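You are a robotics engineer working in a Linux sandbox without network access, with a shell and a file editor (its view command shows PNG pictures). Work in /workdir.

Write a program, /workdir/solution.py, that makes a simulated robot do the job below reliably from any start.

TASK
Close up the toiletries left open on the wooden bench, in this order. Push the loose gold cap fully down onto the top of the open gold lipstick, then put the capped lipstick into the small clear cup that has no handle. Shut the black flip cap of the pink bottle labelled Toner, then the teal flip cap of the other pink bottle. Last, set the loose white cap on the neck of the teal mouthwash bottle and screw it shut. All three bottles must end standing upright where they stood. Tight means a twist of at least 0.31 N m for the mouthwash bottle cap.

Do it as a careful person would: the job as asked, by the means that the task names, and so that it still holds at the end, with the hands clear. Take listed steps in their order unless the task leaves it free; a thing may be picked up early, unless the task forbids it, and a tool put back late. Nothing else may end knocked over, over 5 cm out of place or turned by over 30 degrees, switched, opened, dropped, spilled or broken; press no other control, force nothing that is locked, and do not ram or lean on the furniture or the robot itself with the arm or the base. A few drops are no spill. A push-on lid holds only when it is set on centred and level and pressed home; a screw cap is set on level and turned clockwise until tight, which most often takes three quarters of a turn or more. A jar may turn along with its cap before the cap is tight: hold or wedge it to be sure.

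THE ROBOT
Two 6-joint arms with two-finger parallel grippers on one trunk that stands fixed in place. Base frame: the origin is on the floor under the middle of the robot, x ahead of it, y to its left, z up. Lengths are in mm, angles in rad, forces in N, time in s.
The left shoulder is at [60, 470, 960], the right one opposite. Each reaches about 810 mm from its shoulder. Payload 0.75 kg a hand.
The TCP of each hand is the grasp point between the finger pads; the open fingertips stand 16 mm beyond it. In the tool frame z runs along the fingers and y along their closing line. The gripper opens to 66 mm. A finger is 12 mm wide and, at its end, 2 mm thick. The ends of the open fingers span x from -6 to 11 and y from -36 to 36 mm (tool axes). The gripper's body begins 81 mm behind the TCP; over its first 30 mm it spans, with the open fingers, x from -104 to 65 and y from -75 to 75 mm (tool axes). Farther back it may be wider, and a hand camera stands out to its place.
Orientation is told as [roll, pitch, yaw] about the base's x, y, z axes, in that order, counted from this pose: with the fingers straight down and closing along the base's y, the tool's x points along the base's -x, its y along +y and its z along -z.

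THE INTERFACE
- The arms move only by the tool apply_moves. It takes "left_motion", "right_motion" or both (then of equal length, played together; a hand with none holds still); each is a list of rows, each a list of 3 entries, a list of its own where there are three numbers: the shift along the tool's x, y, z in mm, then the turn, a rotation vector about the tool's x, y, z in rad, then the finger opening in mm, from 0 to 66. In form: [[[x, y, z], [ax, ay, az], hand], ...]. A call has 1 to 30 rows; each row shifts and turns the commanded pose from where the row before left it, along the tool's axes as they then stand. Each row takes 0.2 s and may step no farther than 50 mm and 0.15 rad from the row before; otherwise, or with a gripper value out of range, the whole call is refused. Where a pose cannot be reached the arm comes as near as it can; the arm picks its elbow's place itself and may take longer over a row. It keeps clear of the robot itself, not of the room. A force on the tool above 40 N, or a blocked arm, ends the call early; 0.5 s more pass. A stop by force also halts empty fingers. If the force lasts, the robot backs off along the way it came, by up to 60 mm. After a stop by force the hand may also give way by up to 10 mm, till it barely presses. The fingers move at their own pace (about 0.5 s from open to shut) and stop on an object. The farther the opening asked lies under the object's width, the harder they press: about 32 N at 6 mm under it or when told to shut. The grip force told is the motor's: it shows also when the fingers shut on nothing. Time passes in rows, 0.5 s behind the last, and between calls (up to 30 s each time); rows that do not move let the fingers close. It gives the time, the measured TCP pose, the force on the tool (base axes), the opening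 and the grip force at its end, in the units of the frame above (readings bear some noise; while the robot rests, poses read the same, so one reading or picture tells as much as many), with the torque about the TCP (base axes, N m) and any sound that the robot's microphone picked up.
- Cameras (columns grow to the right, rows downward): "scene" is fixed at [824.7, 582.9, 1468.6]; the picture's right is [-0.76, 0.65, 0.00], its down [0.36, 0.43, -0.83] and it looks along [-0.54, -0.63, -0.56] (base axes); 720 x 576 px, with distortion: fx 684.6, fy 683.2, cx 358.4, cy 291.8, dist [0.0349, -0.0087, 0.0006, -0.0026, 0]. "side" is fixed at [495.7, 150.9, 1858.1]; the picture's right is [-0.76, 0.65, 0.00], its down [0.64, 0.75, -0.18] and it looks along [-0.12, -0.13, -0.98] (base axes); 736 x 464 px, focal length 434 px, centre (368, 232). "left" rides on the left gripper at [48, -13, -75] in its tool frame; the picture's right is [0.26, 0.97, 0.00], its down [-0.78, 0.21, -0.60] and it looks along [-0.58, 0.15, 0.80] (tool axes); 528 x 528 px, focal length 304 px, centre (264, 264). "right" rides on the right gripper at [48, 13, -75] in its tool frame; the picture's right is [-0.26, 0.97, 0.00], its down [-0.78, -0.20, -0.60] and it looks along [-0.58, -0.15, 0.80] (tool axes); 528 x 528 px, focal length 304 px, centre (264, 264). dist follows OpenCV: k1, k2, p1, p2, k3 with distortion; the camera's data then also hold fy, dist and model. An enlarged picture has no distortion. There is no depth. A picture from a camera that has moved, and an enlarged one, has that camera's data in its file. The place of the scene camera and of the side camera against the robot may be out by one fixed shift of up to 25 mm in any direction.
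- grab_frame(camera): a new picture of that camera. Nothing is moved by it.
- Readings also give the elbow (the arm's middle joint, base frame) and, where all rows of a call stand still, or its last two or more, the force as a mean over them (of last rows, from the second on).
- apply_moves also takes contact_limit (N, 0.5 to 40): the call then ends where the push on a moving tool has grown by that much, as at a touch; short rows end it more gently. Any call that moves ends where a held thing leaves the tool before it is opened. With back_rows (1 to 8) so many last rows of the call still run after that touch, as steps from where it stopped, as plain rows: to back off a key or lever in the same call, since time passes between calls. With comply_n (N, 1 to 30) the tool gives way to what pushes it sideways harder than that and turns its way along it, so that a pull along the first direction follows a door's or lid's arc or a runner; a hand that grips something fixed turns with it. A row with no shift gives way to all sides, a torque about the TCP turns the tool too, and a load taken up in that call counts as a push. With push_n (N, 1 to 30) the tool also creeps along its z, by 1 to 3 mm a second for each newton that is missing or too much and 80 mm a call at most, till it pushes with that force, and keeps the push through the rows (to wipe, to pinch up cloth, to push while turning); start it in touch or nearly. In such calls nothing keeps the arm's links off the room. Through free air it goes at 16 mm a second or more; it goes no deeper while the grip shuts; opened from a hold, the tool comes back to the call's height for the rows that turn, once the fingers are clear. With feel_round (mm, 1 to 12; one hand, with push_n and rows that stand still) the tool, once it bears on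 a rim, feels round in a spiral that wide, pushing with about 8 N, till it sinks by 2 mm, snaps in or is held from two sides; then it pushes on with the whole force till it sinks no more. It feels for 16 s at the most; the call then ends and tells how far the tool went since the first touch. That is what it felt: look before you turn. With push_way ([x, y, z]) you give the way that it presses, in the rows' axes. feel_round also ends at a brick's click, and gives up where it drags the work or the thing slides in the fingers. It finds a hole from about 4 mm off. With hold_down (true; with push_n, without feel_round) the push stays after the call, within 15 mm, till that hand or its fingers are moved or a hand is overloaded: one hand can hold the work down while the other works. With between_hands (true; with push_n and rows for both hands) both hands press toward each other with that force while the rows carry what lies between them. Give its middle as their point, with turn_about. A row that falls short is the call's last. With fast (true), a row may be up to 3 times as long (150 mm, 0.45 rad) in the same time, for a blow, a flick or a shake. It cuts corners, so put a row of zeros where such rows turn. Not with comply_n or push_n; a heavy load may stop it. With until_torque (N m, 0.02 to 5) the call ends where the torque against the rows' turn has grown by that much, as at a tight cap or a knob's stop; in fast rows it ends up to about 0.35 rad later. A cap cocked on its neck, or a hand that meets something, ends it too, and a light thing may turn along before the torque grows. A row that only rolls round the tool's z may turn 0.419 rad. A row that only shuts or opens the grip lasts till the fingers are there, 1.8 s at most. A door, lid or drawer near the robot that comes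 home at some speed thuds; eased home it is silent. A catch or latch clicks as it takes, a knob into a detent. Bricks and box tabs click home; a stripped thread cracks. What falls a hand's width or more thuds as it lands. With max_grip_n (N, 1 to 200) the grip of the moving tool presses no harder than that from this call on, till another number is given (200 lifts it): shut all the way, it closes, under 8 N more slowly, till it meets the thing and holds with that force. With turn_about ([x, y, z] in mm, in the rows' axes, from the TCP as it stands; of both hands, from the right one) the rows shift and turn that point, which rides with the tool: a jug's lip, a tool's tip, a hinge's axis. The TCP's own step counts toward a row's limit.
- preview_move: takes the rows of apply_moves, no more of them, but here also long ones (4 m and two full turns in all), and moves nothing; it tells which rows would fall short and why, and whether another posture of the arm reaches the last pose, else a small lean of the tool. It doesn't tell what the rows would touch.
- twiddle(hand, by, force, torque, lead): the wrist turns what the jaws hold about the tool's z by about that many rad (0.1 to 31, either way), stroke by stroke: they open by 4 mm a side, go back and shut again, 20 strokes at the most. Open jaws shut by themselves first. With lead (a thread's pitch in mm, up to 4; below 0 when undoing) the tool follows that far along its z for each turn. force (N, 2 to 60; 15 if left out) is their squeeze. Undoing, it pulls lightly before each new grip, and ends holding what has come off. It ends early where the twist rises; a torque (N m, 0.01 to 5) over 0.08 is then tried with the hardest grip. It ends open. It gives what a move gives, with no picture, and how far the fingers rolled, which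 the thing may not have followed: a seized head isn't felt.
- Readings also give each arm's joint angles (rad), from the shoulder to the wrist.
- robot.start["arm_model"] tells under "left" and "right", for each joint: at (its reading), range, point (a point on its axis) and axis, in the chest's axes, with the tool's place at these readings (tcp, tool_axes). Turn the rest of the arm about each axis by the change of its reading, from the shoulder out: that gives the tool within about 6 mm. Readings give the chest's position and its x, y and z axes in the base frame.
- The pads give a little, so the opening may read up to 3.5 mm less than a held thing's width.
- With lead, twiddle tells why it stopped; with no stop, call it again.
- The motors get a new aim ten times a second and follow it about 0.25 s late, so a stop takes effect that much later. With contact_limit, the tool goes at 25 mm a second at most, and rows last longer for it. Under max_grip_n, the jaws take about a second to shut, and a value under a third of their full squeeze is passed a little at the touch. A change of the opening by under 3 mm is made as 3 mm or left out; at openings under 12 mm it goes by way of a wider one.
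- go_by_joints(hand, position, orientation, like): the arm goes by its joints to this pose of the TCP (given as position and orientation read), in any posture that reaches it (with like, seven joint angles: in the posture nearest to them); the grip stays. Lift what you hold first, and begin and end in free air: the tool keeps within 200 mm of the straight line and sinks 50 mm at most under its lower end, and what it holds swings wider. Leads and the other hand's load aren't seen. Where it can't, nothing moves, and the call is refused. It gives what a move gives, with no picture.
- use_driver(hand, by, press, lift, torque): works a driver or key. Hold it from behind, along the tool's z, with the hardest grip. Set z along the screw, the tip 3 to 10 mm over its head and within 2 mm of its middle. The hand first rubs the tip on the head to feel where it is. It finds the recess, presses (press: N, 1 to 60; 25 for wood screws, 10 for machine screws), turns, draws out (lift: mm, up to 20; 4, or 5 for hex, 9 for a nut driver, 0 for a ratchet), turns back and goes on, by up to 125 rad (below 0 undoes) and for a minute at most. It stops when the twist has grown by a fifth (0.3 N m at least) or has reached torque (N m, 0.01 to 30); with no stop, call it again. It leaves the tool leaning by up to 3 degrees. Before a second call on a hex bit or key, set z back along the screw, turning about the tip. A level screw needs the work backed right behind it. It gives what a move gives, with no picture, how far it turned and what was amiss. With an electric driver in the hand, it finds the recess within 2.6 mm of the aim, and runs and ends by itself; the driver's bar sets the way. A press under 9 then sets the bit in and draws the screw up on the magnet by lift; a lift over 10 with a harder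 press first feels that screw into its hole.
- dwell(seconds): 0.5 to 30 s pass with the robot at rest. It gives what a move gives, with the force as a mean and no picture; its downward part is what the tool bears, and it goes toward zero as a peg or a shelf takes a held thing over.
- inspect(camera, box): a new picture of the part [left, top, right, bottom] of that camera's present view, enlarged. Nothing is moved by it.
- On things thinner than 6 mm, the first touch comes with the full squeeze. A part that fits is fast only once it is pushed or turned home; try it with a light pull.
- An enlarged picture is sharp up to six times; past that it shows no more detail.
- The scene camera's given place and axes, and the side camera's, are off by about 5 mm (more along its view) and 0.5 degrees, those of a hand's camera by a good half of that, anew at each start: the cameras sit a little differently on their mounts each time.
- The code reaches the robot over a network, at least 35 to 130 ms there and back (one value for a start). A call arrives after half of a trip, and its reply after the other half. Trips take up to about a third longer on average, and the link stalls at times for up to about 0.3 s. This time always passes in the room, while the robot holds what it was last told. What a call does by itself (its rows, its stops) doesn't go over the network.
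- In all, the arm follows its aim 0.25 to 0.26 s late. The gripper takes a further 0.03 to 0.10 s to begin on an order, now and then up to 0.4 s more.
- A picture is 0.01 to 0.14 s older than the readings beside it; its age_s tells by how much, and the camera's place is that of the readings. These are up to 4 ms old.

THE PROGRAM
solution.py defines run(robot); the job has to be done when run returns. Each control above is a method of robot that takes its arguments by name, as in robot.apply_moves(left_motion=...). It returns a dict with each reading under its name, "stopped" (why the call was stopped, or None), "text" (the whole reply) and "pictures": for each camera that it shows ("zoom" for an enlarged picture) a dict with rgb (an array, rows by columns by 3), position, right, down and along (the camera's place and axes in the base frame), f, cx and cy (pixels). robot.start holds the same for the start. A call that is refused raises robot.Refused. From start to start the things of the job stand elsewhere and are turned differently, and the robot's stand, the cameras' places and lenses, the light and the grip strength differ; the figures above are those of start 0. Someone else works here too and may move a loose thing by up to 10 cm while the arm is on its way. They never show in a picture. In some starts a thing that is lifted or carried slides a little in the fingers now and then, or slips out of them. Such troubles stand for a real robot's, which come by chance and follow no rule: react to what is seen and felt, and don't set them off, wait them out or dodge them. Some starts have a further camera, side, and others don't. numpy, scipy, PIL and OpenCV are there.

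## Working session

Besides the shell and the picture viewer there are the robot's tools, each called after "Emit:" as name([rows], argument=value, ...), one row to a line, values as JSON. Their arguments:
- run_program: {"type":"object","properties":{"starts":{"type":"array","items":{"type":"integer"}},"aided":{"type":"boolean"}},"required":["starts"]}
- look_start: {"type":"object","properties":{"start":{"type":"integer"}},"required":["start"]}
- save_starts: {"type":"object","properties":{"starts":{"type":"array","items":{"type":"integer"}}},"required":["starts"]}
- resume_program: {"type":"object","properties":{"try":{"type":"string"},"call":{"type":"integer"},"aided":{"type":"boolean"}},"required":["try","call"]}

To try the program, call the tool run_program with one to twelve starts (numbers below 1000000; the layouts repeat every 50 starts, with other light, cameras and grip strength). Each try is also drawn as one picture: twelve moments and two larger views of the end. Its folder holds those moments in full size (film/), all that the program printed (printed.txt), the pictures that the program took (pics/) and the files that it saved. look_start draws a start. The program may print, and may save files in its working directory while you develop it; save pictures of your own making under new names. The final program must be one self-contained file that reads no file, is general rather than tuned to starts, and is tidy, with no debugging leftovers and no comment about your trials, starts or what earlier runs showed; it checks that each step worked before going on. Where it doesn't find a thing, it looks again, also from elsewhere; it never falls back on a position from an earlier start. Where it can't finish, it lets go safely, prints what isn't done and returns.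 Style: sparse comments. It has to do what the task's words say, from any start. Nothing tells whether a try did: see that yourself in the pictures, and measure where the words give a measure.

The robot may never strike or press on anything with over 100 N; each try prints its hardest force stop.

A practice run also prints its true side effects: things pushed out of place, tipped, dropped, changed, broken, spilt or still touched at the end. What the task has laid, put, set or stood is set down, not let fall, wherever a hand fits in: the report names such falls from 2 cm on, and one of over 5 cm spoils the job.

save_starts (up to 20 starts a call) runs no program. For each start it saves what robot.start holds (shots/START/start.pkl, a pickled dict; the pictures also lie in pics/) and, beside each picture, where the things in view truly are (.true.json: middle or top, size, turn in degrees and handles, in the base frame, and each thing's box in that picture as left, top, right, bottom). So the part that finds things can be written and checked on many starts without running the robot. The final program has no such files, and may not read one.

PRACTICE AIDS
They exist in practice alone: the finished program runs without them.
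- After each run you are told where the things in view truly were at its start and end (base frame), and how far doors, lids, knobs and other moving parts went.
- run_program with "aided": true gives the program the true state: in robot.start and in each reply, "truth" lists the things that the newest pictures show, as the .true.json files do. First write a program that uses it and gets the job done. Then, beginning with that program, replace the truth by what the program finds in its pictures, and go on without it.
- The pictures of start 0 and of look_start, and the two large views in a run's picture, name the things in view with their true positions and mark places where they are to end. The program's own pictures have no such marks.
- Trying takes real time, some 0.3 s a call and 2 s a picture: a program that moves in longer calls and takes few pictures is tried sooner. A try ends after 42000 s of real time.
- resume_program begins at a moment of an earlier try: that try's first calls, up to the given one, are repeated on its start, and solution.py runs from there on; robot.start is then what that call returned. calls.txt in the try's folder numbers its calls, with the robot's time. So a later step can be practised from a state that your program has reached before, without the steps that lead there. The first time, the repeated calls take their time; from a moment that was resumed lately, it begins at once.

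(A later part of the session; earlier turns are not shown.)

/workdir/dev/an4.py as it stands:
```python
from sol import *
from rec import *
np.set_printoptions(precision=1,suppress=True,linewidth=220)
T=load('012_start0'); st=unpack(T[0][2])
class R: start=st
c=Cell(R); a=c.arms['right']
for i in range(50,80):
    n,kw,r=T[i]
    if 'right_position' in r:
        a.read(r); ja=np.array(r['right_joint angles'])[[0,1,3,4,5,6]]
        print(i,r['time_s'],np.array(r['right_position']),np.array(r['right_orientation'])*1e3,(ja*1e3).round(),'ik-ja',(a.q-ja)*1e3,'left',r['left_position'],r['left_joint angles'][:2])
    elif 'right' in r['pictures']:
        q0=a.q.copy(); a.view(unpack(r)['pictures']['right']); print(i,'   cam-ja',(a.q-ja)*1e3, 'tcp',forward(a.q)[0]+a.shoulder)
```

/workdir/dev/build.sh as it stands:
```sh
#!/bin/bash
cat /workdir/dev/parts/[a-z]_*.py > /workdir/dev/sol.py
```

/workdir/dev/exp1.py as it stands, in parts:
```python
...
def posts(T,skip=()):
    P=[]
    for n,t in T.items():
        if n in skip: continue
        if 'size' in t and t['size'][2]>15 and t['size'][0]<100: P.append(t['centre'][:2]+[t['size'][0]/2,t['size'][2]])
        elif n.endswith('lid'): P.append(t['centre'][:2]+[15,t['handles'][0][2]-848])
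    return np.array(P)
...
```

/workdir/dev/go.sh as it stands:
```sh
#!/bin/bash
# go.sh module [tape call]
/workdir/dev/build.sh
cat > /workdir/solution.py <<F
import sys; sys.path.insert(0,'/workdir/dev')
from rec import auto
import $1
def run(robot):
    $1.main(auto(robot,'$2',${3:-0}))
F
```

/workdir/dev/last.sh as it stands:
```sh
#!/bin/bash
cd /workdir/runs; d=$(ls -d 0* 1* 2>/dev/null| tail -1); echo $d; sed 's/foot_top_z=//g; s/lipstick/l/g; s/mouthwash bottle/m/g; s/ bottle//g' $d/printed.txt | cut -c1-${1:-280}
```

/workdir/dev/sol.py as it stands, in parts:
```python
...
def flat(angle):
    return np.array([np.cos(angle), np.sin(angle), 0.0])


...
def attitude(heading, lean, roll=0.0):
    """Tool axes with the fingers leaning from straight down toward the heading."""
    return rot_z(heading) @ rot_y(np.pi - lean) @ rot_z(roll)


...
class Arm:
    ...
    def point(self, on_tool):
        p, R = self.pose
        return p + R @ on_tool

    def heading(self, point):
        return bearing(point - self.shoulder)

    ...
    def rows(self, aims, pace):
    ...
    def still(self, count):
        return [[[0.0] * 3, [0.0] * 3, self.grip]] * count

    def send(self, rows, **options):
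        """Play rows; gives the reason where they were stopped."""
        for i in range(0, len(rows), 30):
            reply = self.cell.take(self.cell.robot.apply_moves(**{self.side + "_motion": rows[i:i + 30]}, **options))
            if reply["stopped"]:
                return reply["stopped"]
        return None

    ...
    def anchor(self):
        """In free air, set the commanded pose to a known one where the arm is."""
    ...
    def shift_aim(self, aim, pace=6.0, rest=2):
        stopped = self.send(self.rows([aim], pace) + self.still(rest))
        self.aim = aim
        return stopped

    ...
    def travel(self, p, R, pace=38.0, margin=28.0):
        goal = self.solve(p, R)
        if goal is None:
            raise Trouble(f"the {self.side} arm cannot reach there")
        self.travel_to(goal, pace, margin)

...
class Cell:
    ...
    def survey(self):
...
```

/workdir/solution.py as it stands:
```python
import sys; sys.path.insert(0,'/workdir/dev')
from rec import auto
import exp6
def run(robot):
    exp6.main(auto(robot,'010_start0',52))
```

```bash
cd /workdir/dev; sed -i 's/range(50,80)/range(51,80)/' an4.py; python an4.py
```

```text
51 111.4 [ 326.5 -113.7 1047.8] [-318.   35. 2719.] [  909.    79.  1548.    44.  1197. -1826.] ik-ja [ 1.2 -1.5  2.3  0.5 -0.1  1.9] left [304.2, 473.0, 1144.7] [-0.028, -0.515]
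52 112.4 [ 325.4 -113.4 1047.5] [-318.   35. 2718.] [  913.    79.  1550.    42.  1197. -1820.] ik-ja [ 0.1 -2.9  3.1  1.2 -1.7  0.1] left [304.2, 473.0, 1144.7] [-0.028, -0.515]
53    cam-ja [  3.  -11.1   8.5   0.   -3.7   1.9] tcp [ 323.7 -113.9 1049.3]
55 136.4 [ 325.8 -112.2 1044.7] [-314.   35. 2716.] [  916.    84.  1553.    38.  1190. -1815.] ik-ja [-1.  -1.  -0.2  3.   2.5 -0.7] left [304.0, 472.8, 1144.8] [-0.028, -0.517]
56 137.4 [ 326.9 -112.5 1045.2] [-318.   33. 2714.] [  911.    84.  1552.    42.  1190. -1817.] ik-ja [ 0.1 -1.8  0.9  2.6 -0.2 -1.1] left [304.0, 472.8, 1144.8] [-0.028, -0.517]
57 138.5 [ 324.9 -112.9 1046.8] [-320.   37. 2714.] [  916.    77.  1555.    38.  1190. -1813.] ik-ja [ 0.3 -2.1  2.4  1.4 -0.5  0.6] left [304.0, 472.8, 1144.8] [-0.028, -0.517]
58 139.5 [ 324.9 -112.7 1046.8] [-319.   38. 2716.] [  916.    77.  1555.    38.  1190. -1813.] ik-ja [ 0.9 -1.   0.9  0.6  0.8 -0.8] left [304.0, 472.8, 1144.8] [-0.028, -0.517]
59 140.5 [ 325.4 -112.6 1044.6] [-314.   37. 2714.] [  916.    82.  1553.    38.  1190. -1813.] ik-ja [ 0.5 -1.2  2.9 -0.1  0.9  1.1] left [304.0, 472.8, 1144.8] [-0.028, -0.517]
60 141.6 [ 325.8 -112.4 1045.5] [-318.   25. 2714.] [  909.    82.  1552.    54.  1192. -1820.] ik-ja [ 0.7 -0.7  0.9 -1.   0.6 -0.1] left [304.0, 472.8, 1144.8] [-0.028, -0.517]
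61    cam-ja [ 0.5 -1.1  0.9  0.4 -0.5  0.8] tcp [ 325.8 -112.1 1045.8]
62 145.4 [ 328.5 -110.5 1043.5] [-337.   31. 2712.] [  908.    82.  1564.    52.  1161. -1822.] ik-ja [ 0.2 -2.   1.4  0.2  0.6  0.2] left [303.9, 472.8, 1144.9] [-0.028, -0.517]
63 147.0 [ 328.9 -110.  1043.4] [-326.   28. 2712.] [  908.    91.  1550.    52.  1176. -1822.] ik-ja [ 0.  -1.9  1.6  0.2  1.6  1.3] left [303.9, 472.8, 1144.9] [-0.028, -0.517]
64 148.0 [ 325.1 -114.4 1045.3] [-319.   28. 2714.] [  909.    75.  1560.    49.  1189. -1820.] ik-ja [ 0.3 -1.4  3.7  1.5 -1.1 -0.6] left [303.9, 472.8, 1144.9] [-0.028, -0.517]
65 149.0 [ 324.  -114.3 1045.4] [-317.   25. 2714.] [  909.    75.  1560.    52.  1192. -1820.] ik-ja [ 1.5 -1.8  3.4  0.5 -0.8  0.7] left [303.9, 472.8, 1144.9] [-0.028, -0.517]
66 150.1 [ 325.2 -113.  1044.2] [-316.   26. 2714.] [  909.    82.  1555.    51.  1192. -1820.] ik-ja [ 1.7 -2.2  3.8  0.3 -2.1  1. ] left [303.9, 472.8, 1144.9] [-0.028, -0.517]
67 151.1 [ 324.1 -113.1 1049. ] [-326.   24. 2714.] [  911.    72.  1555.    54.  1192. -1820.] ik-ja [-0.3 -1.4  1.6  1.6  0.1  0.6] left [303.9, 472.8, 1144.9] [-0.028, -0.517]
68 152.1 [ 326.5 -113.5 1046.3] [-321.   25. 2710.] [  906.    80.  1553.    54.  1192. -1820.] ik-ja [ 0.8 -2.3  2.4 -0.6 -1.3  0.9] left [303.9, 472.8, 1144.9] [-0.028, -0.517]
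69 153.2 [ 325.  -115.3 1044.8] [-314.   24. 2712.] [  908.    75.  1562.    51.  1192. -1819.] ik-ja [-1.  -0.4  0.9  2.2  1.4 -1.7] left [303.9, 472.8, 1144.9] [-0.028, -0.517]
70    cam-ja [ 1.1 -0.7  1.8  0.9 -1.3  1.6] tcp [ 324.7 -114.7 1044.8]
71 156.8 [ 327.2 -113.3 1042.8] [-334.   33. 2707.] [  909.    73.  1576.    47.  1161. -1815.] ik-ja [-0.5 -1.5  2.   0.6 -1.3 -0.8] left [303.9, 472.8, 1145.0] [-0.028, -0.518]
72 158.6 [ 327.  -113.5 1042.9] [-323.   30. 2707.] [  908.    80.  1564.    47.  1178. -1815.] ik-ja [ 0.4 -2.5  3.6  0.7 -2.5  0.3] left [303.9, 472.8, 1145.0] [-0.028, -0.518]
73 159.6 [ 324.4 -112.6 1043.1] [-314.   28. 2712.] [  915.    82.  1560.    47.  1187. -1815.] ik-ja [-0.5 -1.7  1.4 -0.1  1.   2.4] left [303.9, 472.8, 1145.0] [-0.028, -0.518]
74 160.6 [ 324.1 -112.2 1046.7] [-316.   26. 2712.] [  915.    80.  1548.    49.  1199. -1815.] ik-ja [-0.4 -0.9  3.3  0.1 -1.2  2.7] left [303.9, 472.8, 1145.0] [-0.028, -0.518]
75 161.7 [ 325.8 -112.  1043.1] [-309.   25. 2712.] [  911.    89.  1548.    49.  1197. -1817.] ik-ja [ 0.7 -0.8  2.2  0.4 -0.   1.9] left [303.8, 472.8, 1145.0] [-0.028, -0.518]
76 162.7 [ 326.1 -112.9 1046.2] [-316.   28. 2712.] [  911.    84.  1546.    47.  1197. -1817.] ik-ja [-0.7 -2.9  4.4  1.6 -0.6  0.2] left [303.8, 472.8, 1145.0] [-0.028, -0.518]
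77 163.7 [ 324.3 -114.1 1044.3] [-310.   23. 2712.] [  911.    79.  1559.    51.  1196. -1817.] ik-ja [-0.6  0.  -0.9  1.1  1.7  0.3] left [303.8, 472.8, 1145.0] [-0.028, -0.518]
78 164.8 [ 325.5 -110.  1043.9] [-312.   26. 2712.] [  915.    91.  1545.    47.  1196. -1813.] ik-ja [ 0.6 -0.2 -0.1  0.9  0.4  2. ] left [303.8, 472.8, 1145.0] [-0.028, -0.518]
79    cam-ja [ 0.6 -0.8  0.5  1.9 -2.4  0.7] tcp [ 325.6 -109.6 1044.1]
```

```bash
cd /workdir/dev; cat > exp7.py <<'E'
from exp4 import *
def main(rb):
    cell=Cell(rb); cell.survey(); print()
    arm=cell.arms['right']; arm.anchor(); cell.posts=posts(rb.truth)
    P=np.array([400,-170,1090.]); R=attitude(arm.heading(P),0.1); arm.travel(P,R)
    def ja(): return np.array(arm.joint_angles)[[0,1,3,4,5,6]]
    def step(tag,d,pace=38,rest=1):
        j=ja(); arm.shift_aim(arm.aim+np.array(d)*1e-3,pace,rest); print(tag,d,'dq',((ja()-j)*1e3).round().astype(int),'lag',((ja()-arm.aim)*1e3).round().astype(int),np.array(cell.reply['right_position']))
    for i in range(4): step('still',[0]*6)
    for i in range(8): step('sh',[0,-25 if i%2==0 else 25,0,0,0,0])
    for i in range(6): step('shslow',[0,-25 if i%2==0 else 25,0,0,0,0],2,4)
    for i in range(6): step('sh1',[0,-1 if i%2==0 else 1,0,0,0,0])
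    for s in (1,-1):
        for i in range(9): step('waist',[2*s,0,0,0,0,0])
    for s in (1,-1):
        for i in range(9): step('wrist',[0,0,0,0,3*s,0])
    for s in (1,-1):
        for i in range(9): step('roll',[0,0,0,3*s,0,0])
    for s in (1,-1):
        for i in range(9): step('elbow',[0,0,4*s,0,0,0])
E
./go.sh exp7 006_start0 37
```

```text
(no output)
```

Emit:
resume_program(try="006_start0", call=37, aided=true)

```text
start 0: the program ran to its end; ended at 197 s after 98 calls; force stops 0; side effects: none; picture: runs/013_start0/film.png
truly, at the start (base frame, mm): lipstick middle [403.0, 67.0, 884.0], turned -78.0 degrees; rinsing cup middle [539.0, 305.0, 898.0], turned -80.0 degrees; toner bottle lid middle [563.0, 30.0, 1009.0], turned to 100.0 degrees (shut 0.0, open 150.0); cleanser bottle lid middle [496.0, -200.0, 1016.0], turned to 100.0 degrees (shut 0.0, open 150.0); mouthwash bottle middle [332.0, -113.0, 934.0], turned -174.0 degrees; mouthwash bottle cap middle [380.0, -190.0, 858.0], turned 90.0 degrees; lipstick cap middle [420.0, 220.0, 873.0], turned 90.0 degrees; cleanser bottle middle [520.0, -200.0, 924.0], turned 90.0 degrees; toner bottle middle [540.0, 30.0, 921.0], turned -90.0 degrees; bath thermometer power button middle [585.0, 172.0, 865.0], slid to -0.0 (shut 0.0, open 2.0); bath thermometer middle [585.0, 90.0, 857.0], turned -90.0 degrees; nail buffer middle [610.0, -110.0, 861.0], turned 82.0 degrees
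truly, at the end (base frame, mm): lipstick middle [403.0, 67.0, 884.0], turned -78.0 degrees; rinsing cup middle [539.0, 305.0, 898.0], turned -80.0 degrees; toner bottle lid middle [563.0, 30.0, 1009.0], turned to 100.0 degrees (shut 0.0, open 150.0); cleanser bottle lid middle [496.0, -200.0, 1016.0], turned to 100.0 degrees (shut 0.0, open 150.0); mouthwash bottle middle [332.0, -113.0, 934.0], turned -174.0 degrees; cleanser bottle middle [520.0, -200.0, 924.0], turned 90.0 degrees; mouthwash bottle cap middle [380.0, -190.0, 858.0], turned 90.0 degrees; toner bottle middle [540.0, 30.0, 921.0], turned -90.0 degrees; nail buffer middle [610.0, -110.0, 861.0], turned 82.0 degrees; blusher brush middle [600.0, -340.0, 863.0], turned 95.0 degrees; comb middle [690.0, -130.0, 852.0], turned 93.0 degrees; foundation brush middle [660.0, -340.0, 860.0], turned 95.0 degrees; lipstick cap middle [420.0, 220.0, 873.0], turned 90.0 degrees; bath thermometer middle [585.0, 90.0, 857.0], turned -90.0 degrees; steriliser box start button middle [785.0, -190.0, 892.0], slid to -0.0 (shut 0.0, open 2.0); bangle middle [620.0, 510.0, 853.0], turned 90.0 degrees
truly, parts that move: toner bottle lid turns from 0 (shut) to 150 (open) degrees: 100 at the start, 100 to 100 on the way, 100 at the end; cleanser bottle lid turns from 0 (shut) to 150 (open) degrees: 100 at the start, 100 to 100 on the way, 100 at the end; bath thermometer power button slides from 0 (shut) to 2 (open) mm: -0 at the start, -0 to -0 on the way, -0 at the end; steriliser box start button slides from 0 (shut) to 2 (open) mm: -0 at the start, -0 to -0 on the way, -0 at the end
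 0, 0, -3, 0, 0] dq [0 0 0 0 0 0] lag [ 0 16  1 -2  3 -3] [ 396.7 -161.4 1089.2]
roll [0, 0, 0, -3, 0, 0] dq [0 0 0 0 0 0] lag [ 0 16  1  1  3 -3] [ 396.7 -161.5 1089.2]
roll [0, 0, 0, -3, 0, 0] dq [ 0  0  0 -4  0  0] lag [ 0 16  1  0  3 -3] [ 397.3 -162.2 1089.3]
roll [0, 0, 0, -3, 0, 0] dq [0 0 0 0 0 0] lag [ 0 16  1  3  3 -3] [ 397.3 -162.2 1089.3]
roll [0, 0, 0, -3, 0, 0] dq [0 0 0 0 0 0] lag [ 0 16  1  6  3 -3] [ 397.3 -162.3 1089.3]
roll [0, 0, 0, -3, 0, 0] dq [ 0  0  0 -5  0  0] lag [ 0 16  1  4  3 -3] [ 397.9 -162.8 1089.2]
roll [0, 0, 0, -3, 0, 0] dq [ 0  2  0 -4  0  0] lag [ 0 18  1  3  3 -3] [ 398.5 -163.6 1089.1]
roll [0, 0, 0, -3, 0, 0] dq [ 0  0  0 -5  0  0] lag [ 0 18  1  1  3 -3] [ 399.2 -164.1 1089.1]
roll [0, 0, 0, -3, 0, 0] dq [0 0 0 0 0 0] lag [ 0 18  1  4  3 -3] [ 399.3 -164.2 1089.1]
elbow [0, 0, 4, 0, 0, 0] dq [0 0 0 0 0 0] lag [ 0 18 -3  4  3 -3] [ 399.3 -164.2 1089. ]
elbow [0, 0, 4, 0, 0, 0] dq [ 0  0  4 -5  3  0] lag [ 0 18 -3 -1  6 -3] [ 399.3 -165.8 1087.7]
elbow [0, 0, 4, 0, 0, 0] dq [ 0  0  3  0 -3  0] lag [ 0 18 -4 -1  3 -3] [ 399.2 -165.6 1086.7]
elbow [0, 0, 4, 0, 0, 0] dq [0 0 6 0 3 0] lag [ 0 18 -2 -1  6 -3] [ 398.1 -166.6 1084.8]
elbow [0, 0, 4, 0, 0, 0] dq [ 0  0  0  0 -2  0] lag [ 0 18 -6 -1  4 -3] [ 398.1 -166.4 1084.2]
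elbow [0, 0, 4, 0, 0, 0] dq [ 0  0 14  0 -7  0] lag [ 0 18  4 -1 -3 -3] [ 397.6 -166.7 1080.4]
elbow [0, 0, 4, 0, 0, 0] dq [0 0 0 0 0 0] lag [ 0 18  0 -1 -3 -3] [ 397.4 -166.8 1080.1]
elbow [0, 0, 4, 0, 0, 0] dq [0 0 1 0 6 0] lag [ 0 18 -3 -1  3 -3] [ 396.6 -167.6 1079.9]
elbow [0, 0, 4, 0, 0, 0] dq [0 0 5 0 0 0] lag [ 0 18 -2 -1  3 -3] [ 396.2 -167.9 1078.1]
elbow [0, 0, -4, 0, 0, 0] dq [0 0 0 0 0 0] lag [ 0 18  2 -1  3 -3] [ 396.  -168.1 1078. ]
elbow [0, 0, -4, 0, 0, 0] dq [ 0  0 -3  0  5  0] lag [ 0 18  3 -1  8 -3] [ 395.5 -168.5 1079.1]
elbow [0, 0, -4, 0, 0, 0] dq [ 0  0 -2  2  0  0] lag [ 0 18  5  1  8 -3] [ 395.5 -168.1 1079.5]
elbow [0, 0, -4, 0, 0, 0] dq [ 0  0 -1 -2 -4  0] lag [ 0 18  8 -1  4 -3] [ 396.5 -167.7 1079.8]
elbow [0, 0, -4, 0, 0, 0] dq [ 0  0 -4  0  0  0] lag [ 0 18  8 -1  4 -3] [ 397.  -167.1 1081. ]
elbow [0, 0, -4, 0, 0, 0] dq [ 0  0 -9  2  4  0] lag [ 0 18  3  1  8 -3] [ 397.1 -166.8 1083.9]
elbow [0, 0, -4, 0, 0, 0] dq [ 0  0 -7  0  3  0] lag [ 0 18  0  1 11 -3] [ 397.6 -166.6 1085.7]
elbow [0, 0, -4, 0, 0, 0] dq [  0   0   0   0 -10   0] lag [ 0 18  4  1  1 -3] [ 399.2 -165.4 1086.1]
elbow [0, 0, -4, 0, 0, 0] dq [0 0 0 0 0 0] lag [ 0 18  8  1  1 -3] [ 399.2 -165.4 1086.2]
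```

```bash
cd /workdir/dev; ./last.sh 300 | head -84
```

```text
013_start0
True True True True True True True True True True True True 
still [0, 0, 0, 0, 0, 0] dq [ 0  0 -1  0  0  0] lag [-3  4 14 -1 -1  2] [ 398.8 -167.9 1090.7]
still [0, 0, 0, 0, 0, 0] dq [ 0  2 -2  0  0  0] lag [-3  6 12 -1 -1  2] [ 398.9 -167.7 1090.8]
still [0, 0, 0, 0, 0, 0] dq [ 0  0  0  0 -2  0] lag [-3  6 12 -1 -3  2] [ 398.9 -167.4 1091. ]
still [0, 0, 0, 0, 0, 0] dq [0 0 0 0 0 0] lag [-3  6 12 -1 -3  2] [ 399.  -167.3 1091.1]
sh [0, -25, 0, 0, 0, 0] dq [  0   0 -11   0   9  -5] lag [-3 31  1 -1  6 -3] [ 398.8 -167.3 1094.1]
sh [0, 25, 0, 0, 0, 0] dq [ 0  2  0  0 -3  0] lag [-3  8  1 -1  3 -3] [ 399.4 -166.9 1093.5]
sh [0, -25, 0, 0, 0, 0] dq [0 1 0 3 1 0] lag [-3 34  1  2  4 -3] [ 399.2 -166.5 1093.1]
sh [0, 25, 0, 0, 0, 0] dq [ 2  0  2 -1 -1  0] lag [-1  9  3  1  3 -3] [ 399.3 -166.5 1092.3]
sh [0, -25, 0, 0, 0, 0] dq [ 0 -1  0 -4  0  1] lag [-1 33  3 -3  3 -2] [ 399.5 -166.4 1092.4]
sh [0, 25, 0, 0, 0, 0] dq [ 0  1  0  0 -4  0] lag [-1  9  3 -3 -1 -2] [ 399.7 -166.1 1092.2]
sh [0, -25, 0, 0, 0, 0] dq [ 0 -1  0  4  0 -1] lag [-1 33  3  1 -1 -3] [ 399.2 -165.7 1092.1]
sh [0, 25, 0, 0, 0, 0] dq [0 0 0 1 5 0] lag [-1  8  3  2  4 -3] [ 398.5 -166.1 1092.4]
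shslow [0, -25, 0, 0, 0, 0] dq [ 0  0 -2 -1  2  0] lag [-1 33  1  1  6 -3] [ 398.2 -166.4 1092.9]
shslow [0, 25, 0, 0, 0, 0] dq [ 1  3  0 -2 -2  1] lag [ 0 11  1 -1  4 -2] [ 399.  -165.8 1091.7]
shslow [0, -25, 0, 0, 0, 0] dq [-1  0 -1  0  2  0] lag [-1 36  0 -1  6 -2] [ 399.1 -166.  1092.1]
shslow [0, 25, 0, 0, 0, 0] dq [ 1  0  1  2 -2 -1] lag [ 0 11  1  1  4 -3] [ 398.8 -165.7 1091.6]
shslow [0, -25, 0, 0, 0, 0] dq [-1  0 -1  1  0  0] lag [-1 36  0  2  4 -3] [ 398.6 -165.6 1092. ]
shslow [0, 25, 0, 0, 0, 0] dq [ 0  0  1 -3  0  0] lag [-1 11  1 -1  4 -3] [ 399.  -165.9 1091.9]
sh1 [0, -1, 0, 0, 0, 0] dq [ 0  0 -1  0  0  0] lag [-1 12  0 -1  4 -3] [ 399.1 -165.9 1092. ]
sh1 [0, 1, 0, 0, 0, 0] dq [0 0 0 0 0 0] lag [-1 11  0 -1  4 -3] [ 399.1 -165.8 1092. ]
sh1 [0, -1, 0, 0, 0, 0] dq [0 0 0 0 2 0] lag [-1 12  0 -1  6 -3] [ 399.2 -165.8 1092. ]
sh1 [0, 1, 0, 0, 0, 0] dq [0 0 0 0 0 0] lag [-1 11  0 -1  6 -3] [ 399.2 -165.8 1091.9]
sh1 [0, -1, 0, 0, 0, 0] dq [0 0 0 0 0 0] lag [-1 12  0 -1  6 -3] [ 399.2 -165.8 1091.9]
sh1 [0, 1, 0, 0, 0, 0] dq [0 0 0 0 0 0] lag [-1 11  0 -1  6 -3] [ 399.2 -165.8 1091.8]
waist [2, 0, 0, 0, 0, 0] dq [0 2 0 0 0 0] lag [-3 13  0 -1  6 -3] [ 399.2 -165.8 1091.7]
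waist [2, 0, 0, 0, 0, 0] dq [3 0 0 0 0 1] lag [-2 13  0 -1  6 -2] [ 398.8 -165.3 1091.7]
waist [2, 0, 0, 0, 0, 0] dq [2 0 0 0 0 2] lag [-2 13  0 -1  6  0] [ 397.9 -164.3 1091.7]
waist [2, 0, 0, 0, 0, 0] dq [2 0 0 2 0 0] lag [-2 13  0  1  6  0] [ 397.3 -163.7 1091.6]
waist [2, 0, 0, 0, 0, 0] dq [ 0  0 -2  0 -2 -2] lag [-4 13 -2  1  4 -2] [ 397.4 -163.5 1091.6]
waist [2, 0, 0, 0, 0, 0] dq [ 1  0  0  0 -1  0] lag [-5 13 -2  1  3 -2] [ 396.9 -162.3 1091.4]
waist [2, 0, 0, 0, 0, 0] dq [4 0 2 0 0 0] lag [-3 13  0  1  3 -2] [ 396.2 -161.7 1091.2]
waist [2, 0, 0, 0, 0, 0] dq [0 0 0 0 0 0] lag [-5 13  0  1  3 -2] [ 395.8 -161.3 1091.1]
waist [2, 0, 0, 0, 0, 0] dq [3 0 0 0 0 6] lag [-4 13  0  1  3  4] [ 394.9 -160.1 1091.1]
waist [-2, 0, 0, 0, 0, 0] dq [0 0 0 0 0 0] lag [-2 13  0  1  3  4] [ 394.9 -160.1 1090.9]
waist [-2, 0, 0, 0, 0, 0] dq [0 1 0 0 0 0] lag [ 0 14  0  1  3  4] [ 394.8 -160.2 1090.7]
waist [-2, 0, 0, 0, 0, 0] dq [0 0 1 0 0 0] lag [ 2 14  1  1  3  4] [ 394.9 -160.5 1090.5]
waist [-2, 0, 0, 0, 0, 0] dq [-3  0  0  0  0 -2] lag [ 1 14  1  1  3  2] [ 396.2 -161.5 1090.6]
waist [-2, 0, 0, 0, 0, 0] dq [-2  0  0  0  0 -2] lag [ 1 14  1  1  3  0] [ 396.5 -161.9 1090.5]
waist [-2, 0, 0, 0, 0, 0] dq [-2  0  0  0  0 -2] lag [ 1 14  1  1  3 -2] [ 396.9 -162.6 1090.1]
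waist [-2, 0, 0, 0, 0, 0] dq [-3  0  0  0  0 -1] lag [ 0 14  1  1  3 -3] [ 397.7 -163.7 1090.2]
waist [-2, 0, 0, 0, 0, 0] dq [0 0 0 0 0 0] lag [ 2 14  1  1  3 -3] [ 398.  -164.  1090.1]
waist [-2, 0, 0, 0, 0, 0] dq [-2  0  2  0  0  0] lag [ 2 14  3  1  3 -3] [ 398.6 -164.6 1089.6]
wrist [0, 0, 0, 0, 3, 0] dq [-2  0  0  0  0  0] lag [ 0 14  3  1  0 -3] [ 399.  -164.9 1089.6]
wrist [0, 0, 0, 0, 3, 0] dq [0 0 0 0 0 0] lag [ 0 14  3  1 -3 -3] [ 399.  -164.9 1089.4]
wrist [0, 0, 0, 0, 3, 0] dq [0 0 0 0 7 0] lag [ 0 14  3  1  1 -3] [ 398.1 -166.2 1089.5]
wrist [0, 0, 0, 0, 3, 0] dq [0 0 0 0 1 0] lag [ 0 14  3  1 -1 -3] [ 398.  -166.4 1089.5]
wrist [0, 0, 0, 0, 3, 0] dq [0 0 0 0 0 0] lag [ 0 14  3  1 -4 -3] [ 398.  -166.4 1089.5]
wrist [0, 0, 0, 0, 3, 0] dq [0 0 0 0 7 0] lag [ 0 14  3  1  0 -3] [ 396.9 -167.2 1089.2]
wrist [0, 0, 0, 0, 3, 0] dq [-1  0  0  0  0  0] lag [-1 14  3  1 -3 -3] [ 397.  -167.2 1089.2]
wrist [0, 0, 0, 0, 3, 0] dq [0 0 0 0 0 0] lag [-1 14  3  1 -6 -3] [ 396.9 -167.3 1089.1]
wrist [0, 0, 0, 0, 3, 0] dq [ 0  0  0  0 11  0] lag [-1 14  3  1  2 -3] [ 395.6 -168.8 1088.7]
wrist [0, 0, 0, 0, -3, 0] dq [0 0 0 0 0 0] lag [-1 14  3  1  5 -3] [ 395.6 -168.8 1088.9]
wrist [0, 0, 0, 0, -3, 0] dq [ 0  0 -3  1  3  0] lag [-1 14  0  2 11 -3] [ 395.1 -168.8 1090. ]
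wrist [0, 0, 0, 0, -3, 0] dq [ 0  2 -2  2 -7  0] lag [-1 16 -2  4  7 -3] [ 396.4 -167.4 1090.1]
wrist [0, 0, 0, 0, -3, 0] dq [0 0 0 0 0 0] lag [-1 16 -2  4 10 -3] [ 396.6 -167.6 1090. ]
wrist [0, 0, 0, 0, -3, 0] dq [ 0  0  0 -3 -8  0] lag [-1 16 -2  1  5 -3] [ 398.2 -167.1 1090.1]
wrist [0, 0, 0, 0, -3, 0] dq [ 0  0  0 -2  0  0] lag [-1 16 -2 -1  8 -3] [ 398.1 -166.9 1090. ]
wrist [0, 0, 0, 0, -3, 0] dq [0 0 0 0 0 0] lag [-1 16 -2 -1 11 -3] [ 398.1 -166.8 1090. ]
wrist [0, 0, 0, 0, -3, 0] dq [ 0  0  0  2 -7  0] lag [-1 16 -2  1  7 -3] [ 398.8 -165.6 1090.3]
wrist [0, 0, 0, 0, -3, 0] dq [0 0 0 0 0 0] lag [-1 16 -2  1 10 -3] [ 398.8 -165.6 1090.2]
roll [0, 0, 0, 3, 0, 0] dq [0 0 0 0 0 0] lag [-1 16 -2 -2 10 -3] [ 398.9 -165.5 1090.2]
roll [0, 0, 0, 3, 0, 0] dq [0 0 0 1 0 0] lag [-1 16 -2 -4 10 -3] [ 398.9 -165.5 1090.1]
roll [0, 0, 0, 3, 0, 0] dq [1 0 0 0 0 0] lag [ 0 16 -2 -7 10 -3] [ 398.4 -165.  1090. ]
roll [0, 0, 0, 3, 0, 0] dq [ 0  0  2 11 -7  0] lag [ 0 16  0  1  3 -3] [ 398.  -163.  1089.7]
roll [0, 0, 0, 3, 0, 0] dq [ 0  0  1  0 -2  0] lag [ 0 16  1 -2  1 -3] [ 398.1 -162.9 1089.5]
roll [0, 0, 0, 3, 0, 0] dq [0 0 0 0 0 0] lag [ 0 16  1 -5  1 -3] [ 398.1 -162.9 1089.3]
roll [0, 0, 0, 3, 0, 0] dq [0 0 0 9 0 0] lag [ 0 16  1  1  1 -3] [ 396.8 -161.5 1089.3]
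roll [0, 0, 0, 3, 0, 0] dq [0 0 0 0 2 0] lag [ 0 16  1 -2  3 -3] [ 396.8 -161.5 1089.3]
roll [0, 0, 0, 3, 0, 0] dq [0 0 0 0 0 0] lag [ 0 16  1 -5  3 -3] [ 396.8 -161.5 1089.2]
roll [0, 0, 0, -3, 0, 0] dq [0 0 0 0 0 0] lag [ 0 16  1 -2  3 -3] [ 396.7 -161.4 1089.2]
roll [0, 0, 0, -3, 0, 0] dq [0 0 0 0 0 0] lag [ 0 16  1  1  3 -3] [ 396.7 -161.5 1089.2]
roll [0, 0, 0, -3, 0, 0] dq [ 0  0  0 -4  0  0] lag [ 0 16  1  0  3 -3] [ 397.3 -162.2 1089.3]
roll [0, 0, 0, -3, 0, 0] dq [0 0 0 0 0 0] lag [ 0 16  1  3  3 -3] [ 397.3 -162.2 1089.3]
roll [0, 0, 0, -3, 0, 0] dq [0 0 0 0 0 0] lag [ 0 16  1  6  3 -3] [ 397.3 -162.3 1089.3]
roll [0, 0, 0, -3, 0, 0] dq [ 0  0  0 -5  0  0] lag [ 0 16  1  4  3 -3] [ 397.9 -162.8 1089.2]
roll [0, 0, 0, -3, 0, 0] dq [ 0  2  0 -4  0  0] lag [ 0 18  1  3  3 -3] [ 398.5 -163.6 1089.1]
roll [0, 0, 0, -3, 0, 0] dq [ 0  0  0 -5  0  0] lag [ 0 18  1  1  3 -3] [ 399.2 -164.1 1089.1]
roll [0, 0, 0, -3, 0, 0] dq [0 0 0 0 0 0] lag [ 0 18  1  4  3 -3] [ 399.3 -164.2 1089.1]
elbow [0, 0, 4, 0, 0, 0] dq [0 0 0 0 0 0] lag [ 0 18 -3  4  3 -3] [ 399.3 -164.2 1089. ]
elbow [0, 0, 4, 0, 0, 0] dq [ 0  0  4 -5  3  0] lag [ 0 18 -3 -1  6 -3] [ 399.3 -165.8 1087.7]
elbow [0, 0, 4, 0, 0, 0] dq [ 0  0  3  0 -3  0] lag [ 0 18 -4 -1  3 -3] [ 399.2 -165.6 1086.7]
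elbow [0, 0, 4, 0, 0, 0] dq [0 0 6 0 3 0] lag [ 0 18 -2 -1  6 -3] [ 398.1 -166.6 1084.8]
```

```bash
cd /workdir/dev; cat > exp7.py <<'E'
from exp4 import *
def main(rb):
    cell=Cell(rb); cell.survey(); print()
    arm=cell.arms['right']; arm.anchor(); cell.posts=posts(rb.truth)
    P=np.array([400,-170,1090.]); R=attitude(arm.heading(P),0.1); arm.travel(P,R)
    def ja(): return np.array(arm.joint_angles)[[0,1,3,4,5,6]]
    B=np.c_[flat(arm.heading(P)),flat(arm.heading(P)+np.pi/2),UP]
    def step(tag,d,kick,rest=1):
        j=ja(); new=arm.aim+np.array(d)*1e-3; arm.send(arm.rows([new+np.array(kick)*1e-3,new],38)+arm.still(rest)); arm.aim=new
        print(tag,d,'dq',((ja()-j)*1e3).round().astype(int),'lag',((ja()-arm.aim)*1e3).round().astype(int),((arm.point(PINCH*0)-P)@B).round(1))
    arm.shift_aim(arm.aim-[0,0.012,0,0,0,0])
    for tag,k in (('q5',[0,0,0,0,0,25]),('sh',[0,-12,0,0,0,0])):
        for i in range(5): step(tag,[0]*6,k)
        for s in (1,-1):
            for i in range(7): step(tag,[0,0,0,0,2*s,0],k)
        for s in (1,-1):
            for i in range(5): step(tag,[0,0,0,2*s,0,0],k)
        for i in range(8): step(tag,[0,0,3,0,-3,0],k)
E
./go.sh exp7 006_start0 37
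```

```text
(no output)
```

Emit:
resume_program(try="006_start0", call=37)

```text
start 0: the program ran to its end; ended at 178 s after 77 calls; force stops 0; side effects: none; picture: runs/014_start0/film.png
truly, at the start (base frame, mm): lipstick middle [403.0, 67.0, 884.0], turned -78.0 degrees; rinsing cup middle [539.0, 305.0, 898.0], turned -80.0 degrees; toner bottle lid middle [563.0, 30.0, 1009.0], turned to 100.0 degrees (shut 0.0, open 150.0); cleanser bottle lid middle [496.0, -200.0, 1016.0], turned to 100.0 degrees (shut 0.0, open 150.0); mouthwash bottle middle [332.0, -113.0, 934.0], turned -174.0 degrees; mouthwash bottle cap middle [380.0, -190.0, 858.0], turned 90.0 degrees; lipstick cap middle [420.0, 220.0, 873.0], turned 90.0 degrees; cleanser bottle middle [520.0, -200.0, 924.0], turned 90.0 degrees; toner bottle middle [540.0, 30.0, 921.0], turned -90.0 degrees; bath thermometer power button middle [585.0, 172.0, 865.0], slid to -0.0 (shut 0.0, open 2.0); bath thermometer middle [585.0, 90.0, 857.0], turned -90.0 degrees; nail buffer middle [610.0, -110.0, 861.0], turned 82.0 degrees
truly, at the end (base frame, mm): lipstick middle [403.0, 67.0, 884.0], turned -78.0 degrees; rinsing cup middle [539.0, 305.0, 898.0], turned -80.0 degrees; toner bottle lid middle [563.0, 30.0, 1009.0], turned to 100.0 degrees (shut 0.0, open 150.0); cleanser bottle lid middle [496.0, -200.0, 1016.0], turned to 100.0 degrees (shut 0.0, open 150.0); mouthwash bottle middle [332.0, -113.0, 934.0], turned -174.0 degrees; cleanser bottle middle [520.0, -200.0, 924.0], turned 90.0 degrees; mouthwash bottle cap middle [380.0, -190.0, 858.0], turned 90.0 degrees; toner bottle middle [540.0, 30.0, 921.0], turned -90.0 degrees; nail buffer middle [610.0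, -110.0, 861.0], turned 82.0 degrees; blusher brush middle [600.0, -340.0, 863.0], turned 95.0 degrees; comb middle [690.0, -130.0, 852.0], turned 93.0 degrees; foundation brush middle [660.0, -340.0, 860.0], turned 95.0 degrees; lipstick cap middle [420.0, 220.0, 873.0], turned 90.0 degrees; bath thermometer middle [585.0, 90.0, 857.0], turned -90.0 degrees; steriliser box start button middle [785.0, -190.0, 892.0], slid to -0.0 (shut 0.0, open 2.0); bangle middle [620.0, 510.0, 853.0], turned 90.0 degrees
truly, parts that move: toner bottle lid turns from 0 (shut) to 150 (open) degrees: 100 at the start, 100 to 100 on the way, 100 at the end; cleanser bottle lid turns from 0 (shut) to 150 (open) degrees: 100 at the start, 100 to 100 on the way, 100 at the end; bath thermometer power button slides from 0 (shut) to 2 (open) mm: -0 at the start, -0 to -0 on the way, -0 at the end; steriliser box start button slides from 0 (shut) to 2 (open) mm: -0 at the start, -0 to -0 on the way, -0 at the end
] lag [ 0 21  0 -1  3  2] [ 0.9  2.1 -6.8]
sh [0, 0, 0, 0, 2, 0] dq [ 0 -1  0  2  2  0] lag [ 0 20  0  1  3  2] [ 0.6  2.1 -6.8]
sh [0, 0, 0, 0, 2, 0] dq [ 0  0 -2 -2  2  0] lag [ 0 20 -2 -1  3  2] [ 0.2  2.  -6.7]
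sh [0, 0, 0, 0, 2, 0] dq [0 1 2 2 3 0] lag [ 0 21  0  1  4  2] [-0.5  2.4 -6.8]
sh [0, 0, 0, 0, 2, 0] dq [0 0 0 0 0 0] lag [ 0 21  0  1  2  2] [-0.2  2.3 -6.8]
sh [0, 0, 0, 0, -2, 0] dq [0 0 0 1 2 0] lag [ 0 21  0  2  6  2] [-0.6  2.4 -6.7]
sh [0, 0, 0, 0, -2, 0] dq [ 0 -1  0 -5 -4  0] lag [ 0 20  0 -3  4  2] [-0.2  1.7 -6.8]
sh [0, 0, 0, 0, -2, 0] dq [ 0  0 -2  4 -1  0] lag [ 0 20 -2  1  5  2] [ 0.1  2.1 -6.6]
sh [0, 0, 0, 0, -2, 0] dq [ 0  0  0  1 -4  0] lag [ 0 20 -2  2  3  2] [ 0.8  2.5 -6.5]
sh [0, 0, 0, 0, -2, 0] dq [ 0  0  0 -3 -2  0] lag [ 0 20 -2 -1  3  2] [ 1.5  1.7 -6.4]
sh [0, 0, 0, 0, -2, 0] dq [0 0 0 3 2 0] lag [ 0 20 -2  2  7  2] [ 1.5  2.4 -6.2]
sh [0, 0, 0, 0, -2, 0] dq [ 0  0  0  0 -5  0] lag [ 0 20 -2  2  4  2] [ 2.1  2.4 -6. ]
sh [0, 0, 0, 2, 0, 0] dq [0 0 0 2 0 0] lag [ 0 20 -2  2  4  2] [ 2.1  2.9 -6. ]
sh [0, 0, 0, 2, 0, 0] dq [0 0 0 2 0 0] lag [ 0 20 -2  2  4  2] [ 2.2  2.9 -6. ]
sh [0, 0, 0, 2, 0, 0] dq [0 0 0 0 0 0] lag [ 0 20 -2  0  4  2] [ 2.2  2.9 -6.2]
sh [0, 0, 0, 2, 0, 0] dq [0 0 0 2 0 0] lag [ 0 20 -2  0  4  2] [ 2.2  3.5 -6.1]
sh [0, 0, 0, 2, 0, 0] dq [0 0 2 3 2 0] lag [ 0 20  0  1  6  2] [ 1.4  4.1 -6.6]
sh [0, 0, 0, -2, 0, 0] dq [ 0  0  0 -3  0  0] lag [ 0 20  0  0  6  2] [ 1.7  3.5 -6.6]
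sh [0, 0, 0, -2, 0, 0] dq [ 0  0  0 -2 -2  0] lag [ 0 20  0  0  4  2] [ 2.   3.3 -6.5]
sh [0, 0, 0, -2, 0, 0] dq [0 0 0 0 0 0] lag [ 0 20  0  2  4  2] [ 2.1  3.3 -6.5]
sh [0, 0, 0, -2, 0, 0] dq [0 0 0 0 0 0] lag [ 0 20  0  4  4  2] [ 1.9  3.2 -6.5]
sh [0, 0, 0, -2, 0, 0] dq [ 0  0  0 -5  0  0] lag [ 0 20  0  1  4  2] [ 1.9  2.  -6.6]
sh [0, 0, 3, 0, -3, 0] dq [ 0  0  0  0 -2  0] lag [ 0 20 -3  1  5  2] [ 2.6  2.  -6.4]
sh [0, 0, 3, 0, -3, 0] dq [0 0 0 1 2 0] lag [ 0 20 -6  2 10  2] [ 2.1  2.3 -6.5]
sh [0, 0, 3, 0, -3, 0] dq [ 0  0  2 -3 -7  0] lag [ 0 20 -7 -1  6  2] [ 2.9  2.2 -7. ]
sh [0, 0, 3, 0, -3, 0] dq [0 0 0 2 0 0] lag [  0  20 -10   1   9   2] [ 2.8  2.4 -7.1]
sh [0, 0, 3, 0, -3, 0] dq [ 0  0  3  0 -4  0] lag [  0  20 -10   1   8   2] [ 2.8  2.5 -8.5]
sh [0, 0, 3, 0, -3, 0] dq [ 0  0  7  1 -5  0] lag [ 0 20 -6  2  6  2] [  3.    2.8 -10. ]
sh [0, 0, 3, 0, -3, 0] dq [ 2  0  0 -1 -2  0] lag [ 2 20 -9  1  7  2] [  3.2   3.1 -10.5]
sh [0, 0, 3, 0, -3, 0] dq [ 0  0  4  1 -1  0] lag [ 2 20 -8  2  9  2] [  3.5   3.4 -11.5]
```

```bash
cd /workdir/dev; ./last.sh 300 | head -84
```

```text
014_start0
True True True True True True True True True True True True 
q5 [0, 0, 0, 0, 0, 0] dq [ 2  0 -2 -2  0  6] lag [-1 21  1 -1  6  4] [-0.   1.4 -0.7]
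q5 [0, 0, 0, 0, 0, 0] dq [ 0  0  0 -2  0  1] lag [-1 21  1 -3  6  5] [ 0.1  1.2 -0.6]
q5 [0, 0, 0, 0, 0, 0] dq [ 0  0  0  4 -2  0] lag [-1 21  1  1  4  5] [ 0.2  1.7 -0.4]
q5 [0, 0, 0, 0, 0, 0] dq [ 0  0  0 -2  0 -1] lag [-1 21  1 -1  4  4] [ 0.3  1.2 -0.3]
q5 [0, 0, 0, 0, 0, 0] dq [ 0  0  0  2  0 -2] lag [-1 21  1  1  4  2] [ 0.2  1.8 -0.3]
q5 [0, 0, 0, 0, 2, 0] dq [ 0  0  0 -2  0  5] lag [-1 21  1 -1  2  7] [ 0.3  1.4 -0.4]
q5 [0, 0, 0, 0, 2, 0] dq [ 0  0  2  3  0 -5] lag [-1 21  3  2  0  2] [ 0.4  1.8 -0.6]
q5 [0, 0, 0, 0, 2, 0] dq [ 0  0  0 -1  4  0] lag [-1 21  3  1  2  2] [-0.6  1.5 -0.9]
q5 [0, 0, 0, 0, 2, 0] dq [0 0 0 1 0 0] lag [-1 21  3  2  0  2] [-0.5  2.  -1.2]
q5 [0, 0, 0, 0, 2, 0] dq [ 1  0  4 -5  0  3] lag [ 0 21  7 -3 -2  5] [-0.9  1.4 -1.9]
q5 [0, 0, 0, 0, 2, 0] dq [ 0 -1  0  5  5 -7] lag [ 0 20  7  2  1 -2] [-2.3  2.1 -1.8]
q5 [0, 0, 0, 0, 2, 0] dq [ 0  0  0 -5  0  9] lag [ 0 20  7 -3 -1  7] [-2.2  1.4 -1.7]
q5 [0, 0, 0, 0, -2, 0] dq [ 0  0 -2  4  0 -2] lag [ 0 20  5  1  1  5] [-2.3  2.  -1.5]
q5 [0, 0, 0, 0, -2, 0] dq [ 0  0  0 -2  0 -1] lag [ 0 20  5 -1  3  4] [-2.2  1.5 -1.3]
q5 [0, 0, 0, 0, -2, 0] dq [-1  0 -2  2  2 -2] lag [-1 20  3  1  7  2] [-1.8  2.1 -1. ]
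q5 [0, 0, 0, 0, -2, 0] dq [ 1  0  0 -4  0  7] lag [ 0 20  3 -3  9  9] [-1.7  1.5 -0.8]
q5 [0, 0, 0, 0, -2, 0] dq [ 0  0 -2  5 -9 -4] lag [ 0 20  1  2  2  5] [-0.1  2.1 -0.3]
q5 [0, 0, 0, 0, -2, 0] dq [ 0  0  0 -3  0  0] lag [ 0 20  1 -1  4  5] [-0.   1.6 -0.3]
q5 [0, 0, 0, 0, -2, 0] dq [ 0  0  0  0  0 -5] lag [ 0 20  1 -1  6  0] [ 0.   1.6 -0.2]
q5 [0, 0, 0, 2, 0, 0] dq [0 0 0 3 0 2] lag [ 0 20  1  0  6  2] [ 0.1  2.3 -0.1]
q5 [0, 0, 0, 2, 0, 0] dq [0 0 0 4 0 2] lag [ 0 20  1  2  6  4] [ 0.   2.8 -0.1]
q5 [0, 0, 0, 2, 0, 0] dq [ 0  1  0 -2 -2  0] lag [ 0 21  1 -2  4  4] [0.4 2.5 0. ]
q5 [0, 0, 0, 2, 0, 0] dq [ 0  0  0  4 -3  1] lag [ 0 21  1  0  1  5] [0.8 3.3 0.1]
q5 [0, 0, 0, 2, 0, 0] dq [ 0 -1  0  5  2 -5] lag [ 0 20  1  3  3  0] [ 0.6  4.1 -0.1]
q5 [0, 0, 0, -2, 0, 0] dq [ 0  0  0 -7 -2  9] lag [ 0 20  1 -2  1  9] [0.8 2.9 0. ]
q5 [0, 0, 0, -2, 0, 0] dq [ 0  0 -1  2  3 -7] lag [ 0 20  0  2  4  2] [0.4 3.2 0.3]
q5 [0, 0, 0, -2, 0, 0] dq [ 0  0  1 -6 -3  5] lag [ 0 20  1 -2  1  7] [0.9 2.4 0.2]
q5 [0, 0, 0, -2, 0, 0] dq [ 0  0  0 -1  0 -2] lag [ 0 20  1 -1  1  5] [ 0.9  1.9 -0. ]
q5 [0, 0, 0, -2, 0, 0] dq [ 0  0  0 -4  0  0] lag [ 0 20  1 -3  1  5] [ 1.   1.4 -0. ]
q5 [0, 0, 3, 0, -3, 0] dq [ 0  0  4  4 -4  0] lag [ 0 20  2  1  0  5] [ 1.6  2.1 -1.4]
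q5 [0, 0, 3, 0, -3, 0] dq [ 0  0  2  1 -1 -5] lag [ 0 20  1  2  2  0] [ 1.7  2.6 -1.6]
q5 [0, 0, 3, 0, -3, 0] dq [ 0  0  0 -5  0  9] lag [ 0 20 -2 -3  5  9] [ 1.5  1.4 -1.5]
q5 [0, 0, 3, 0, -3, 0] dq [  0   0   0   4   0 -11] lag [ 0 20 -5  1  8 -2] [ 1.5  2.2 -1.5]
q5 [0, 0, 3, 0, -3, 0] dq [0 1 0 1 0 7] lag [ 0 21 -8  2 11  5] [ 1.4  2.2 -1.7]
q5 [0, 0, 3, 0, -3, 0] dq [ 0  0  3 -5 -6  0] lag [ 0 21 -8 -3  8  5] [ 1.9  1.4 -2.9]
q5 [0, 0, 3, 0, -3, 0] dq [ 0  0  4  2 -3  2] lag [ 0 21 -7 -1  8  7] [ 2.   1.8 -3.7]
q5 [0, 0, 3, 0, -3, 0] dq [ 0  0  3  2 -2 -2] lag [ 0 21 -7  1  9  5] [ 2.2  2.  -4.7]
sh [0, 0, 0, 0, 0, 0] dq [ 0  0  2 -2 -5 -3] lag [ 0 21 -5 -1  4  2] [ 2.6  2.1 -5.5]
sh [0, 0, 0, 0, 0, 0] dq [0 0 0 0 2 0] lag [ 0 21 -5 -1  6  2] [ 2.5  2.5 -5.6]
sh [0, 0, 0, 0, 0, 0] dq [ 0  0  5 -2 -4  0] lag [ 0 21  0 -3  2  2] [ 2.5  1.6 -6.9]
sh [0, 0, 0, 0, 0, 0] dq [0 0 0 2 2 0] lag [ 0 21  0 -1  4  2] [ 1.9  2.3 -6.8]
sh [0, 0, 0, 0, 0, 0] dq [0 0 0 3 0 0] lag [ 0 21  0  2  4  2] [ 2.   2.7 -6.8]
sh [0, 0, 0, 0, 2, 0] dq [0 0 0 0 2 0] lag [ 0 21  0  2  4  2] [ 1.6  2.4 -6.8]
sh [0, 0, 0, 0, 2, 0] dq [ 0  0  0 -3  0  0] lag [ 0 21  0 -1  2  2] [ 1.5  1.6 -6.7]
sh [0, 0, 0, 0, 2, 0] dq [0 0 0 0 3 0] lag [ 0 21  0 -1  3  2] [ 0.9  2.1 -6.8]
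sh [0, 0, 0, 0, 2, 0] dq [ 0 -1  0  2  2  0] lag [ 0 20  0  1  3  2] [ 0.6  2.1 -6.8]
sh [0, 0, 0, 0, 2, 0] dq [ 0  0 -2 -2  2  0] lag [ 0 20 -2 -1  3  2] [ 0.2  2.  -6.7]
sh [0, 0, 0, 0, 2, 0] dq [0 1 2 2 3 0] lag [ 0 21  0  1  4  2] [-0.5  2.4 -6.8]
sh [0, 0, 0, 0, 2, 0] dq [0 0 0 0 0 0] lag [ 0 21  0  1  2  2] [-0.2  2.3 -6.8]
sh [0, 0, 0, 0, -2, 0] dq [0 0 0 1 2 0] lag [ 0 21  0  2  6  2] [-0.6  2.4 -6.7]
sh [0, 0, 0, 0, -2, 0] dq [ 0 -1  0 -5 -4  0] lag [ 0 20  0 -3  4  2] [-0.2  1.7 -6.8]
sh [0, 0, 0, 0, -2, 0] dq [ 0  0 -2  4 -1  0] lag [ 0 20 -2  1  5  2] [ 0.1  2.1 -6.6]
sh [0, 0, 0, 0, -2, 0] dq [ 0  0  0  1 -4  0] lag [ 0 20 -2  2  3  2] [ 0.8  2.5 -6.5]
sh [0, 0, 0, 0, -2, 0] dq [ 0  0  0 -3 -2  0] lag [ 0 20 -2 -1  3  2] [ 1.5  1.7 -6.4]
sh [0, 0, 0, 0, -2, 0] dq [0 0 0 3 2 0] lag [ 0 20 -2  2  7  2] [ 1.5  2.4 -6.2]
sh [0, 0, 0, 0, -2, 0] dq [ 0  0  0  0 -5  0] lag [ 0 20 -2  2  4  2] [ 2.1  2.4 -6. ]
sh [0, 0, 0, 2, 0, 0] dq [0 0 0 2 0 0] lag [ 0 20 -2  2  4  2] [ 2.1  2.9 -6. ]
sh [0, 0, 0, 2, 0, 0] dq [0 0 0 2 0 0] lag [ 0 20 -2  2  4  2] [ 2.2  2.9 -6. ]
sh [0, 0, 0, 2, 0, 0] dq [0 0 0 0 0 0] lag [ 0 20 -2  0  4  2] [ 2.2  2.9 -6.2]
sh [0, 0, 0, 2, 0, 0] dq [0 0 0 2 0 0] lag [ 0 20 -2  0  4  2] [ 2.2  3.5 -6.1]
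sh [0, 0, 0, 2, 0, 0] dq [0 0 2 3 2 0] lag [ 0 20  0  1  6  2] [ 1.4  4.1 -6.6]
sh [0, 0, 0, -2, 0, 0] dq [ 0  0  0 -3  0  0] lag [ 0 20  0  0  6  2] [ 1.7  3.5 -6.6]
sh [0, 0, 0, -2, 0, 0] dq [ 0  0  0 -2 -2  0] lag [ 0 20  0  0  4  2] [ 2.   3.3 -6.5]
sh [0, 0, 0, -2, 0, 0] dq [0 0 0 0 0 0] lag [ 0 20  0  2  4  2] [ 2.1  3.3 -6.5]
sh [0, 0, 0, -2, 0, 0] dq [0 0 0 0 0 0] lag [ 0 20  0  4  4  2] [ 1.9  3.2 -6.5]
sh [0, 0, 0, -2, 0, 0] dq [ 0  0  0 -5  0  0] lag [ 0 20  0  1  4  2] [ 1.9  2.  -6.6]
sh [0, 0, 3, 0, -3, 0] dq [ 0  0  0  0 -2  0] lag [ 0 20 -3  1  5  2] [ 2.6  2.  -6.4]
sh [0, 0, 3, 0, -3, 0] dq [0 0 0 1 2 0] lag [ 0 20 -6  2 10  2] [ 2.1  2.3 -6.5]
sh [0, 0, 3, 0, -3, 0] dq [ 0  0  2 -3 -7  0] lag [ 0 20 -7 -1  6  2] [ 2.9  2.2 -7. ]
sh [0, 0, 3, 0, -3, 0] dq [0 0 0 2 0 0] lag [  0  20 -10   1   9   2] [ 2.8  2.4 -7.1]
sh [0, 0, 3, 0, -3, 0] dq [ 0  0  3  0 -4  0] lag [  0  20 -10   1   8   2] [ 2.8  2.5 -8.5]
sh [0, 0, 3, 0, -3, 0] dq [ 0  0  7  1 -5  0] lag [ 0 20 -6  2  6  2] [  3.    2.8 -10. ]
sh [0, 0, 3, 0, -3, 0] dq [ 2  0  0 -1 -2  0] lag [ 2 20 -9  1  7  2] [  3.2   3.1 -10.5]
sh [0, 0, 3, 0, -3, 0] dq [ 0  0  4  1 -1  0] lag [ 2 20 -8  2  9  2] [  3.5   3.4 -11.5]
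```

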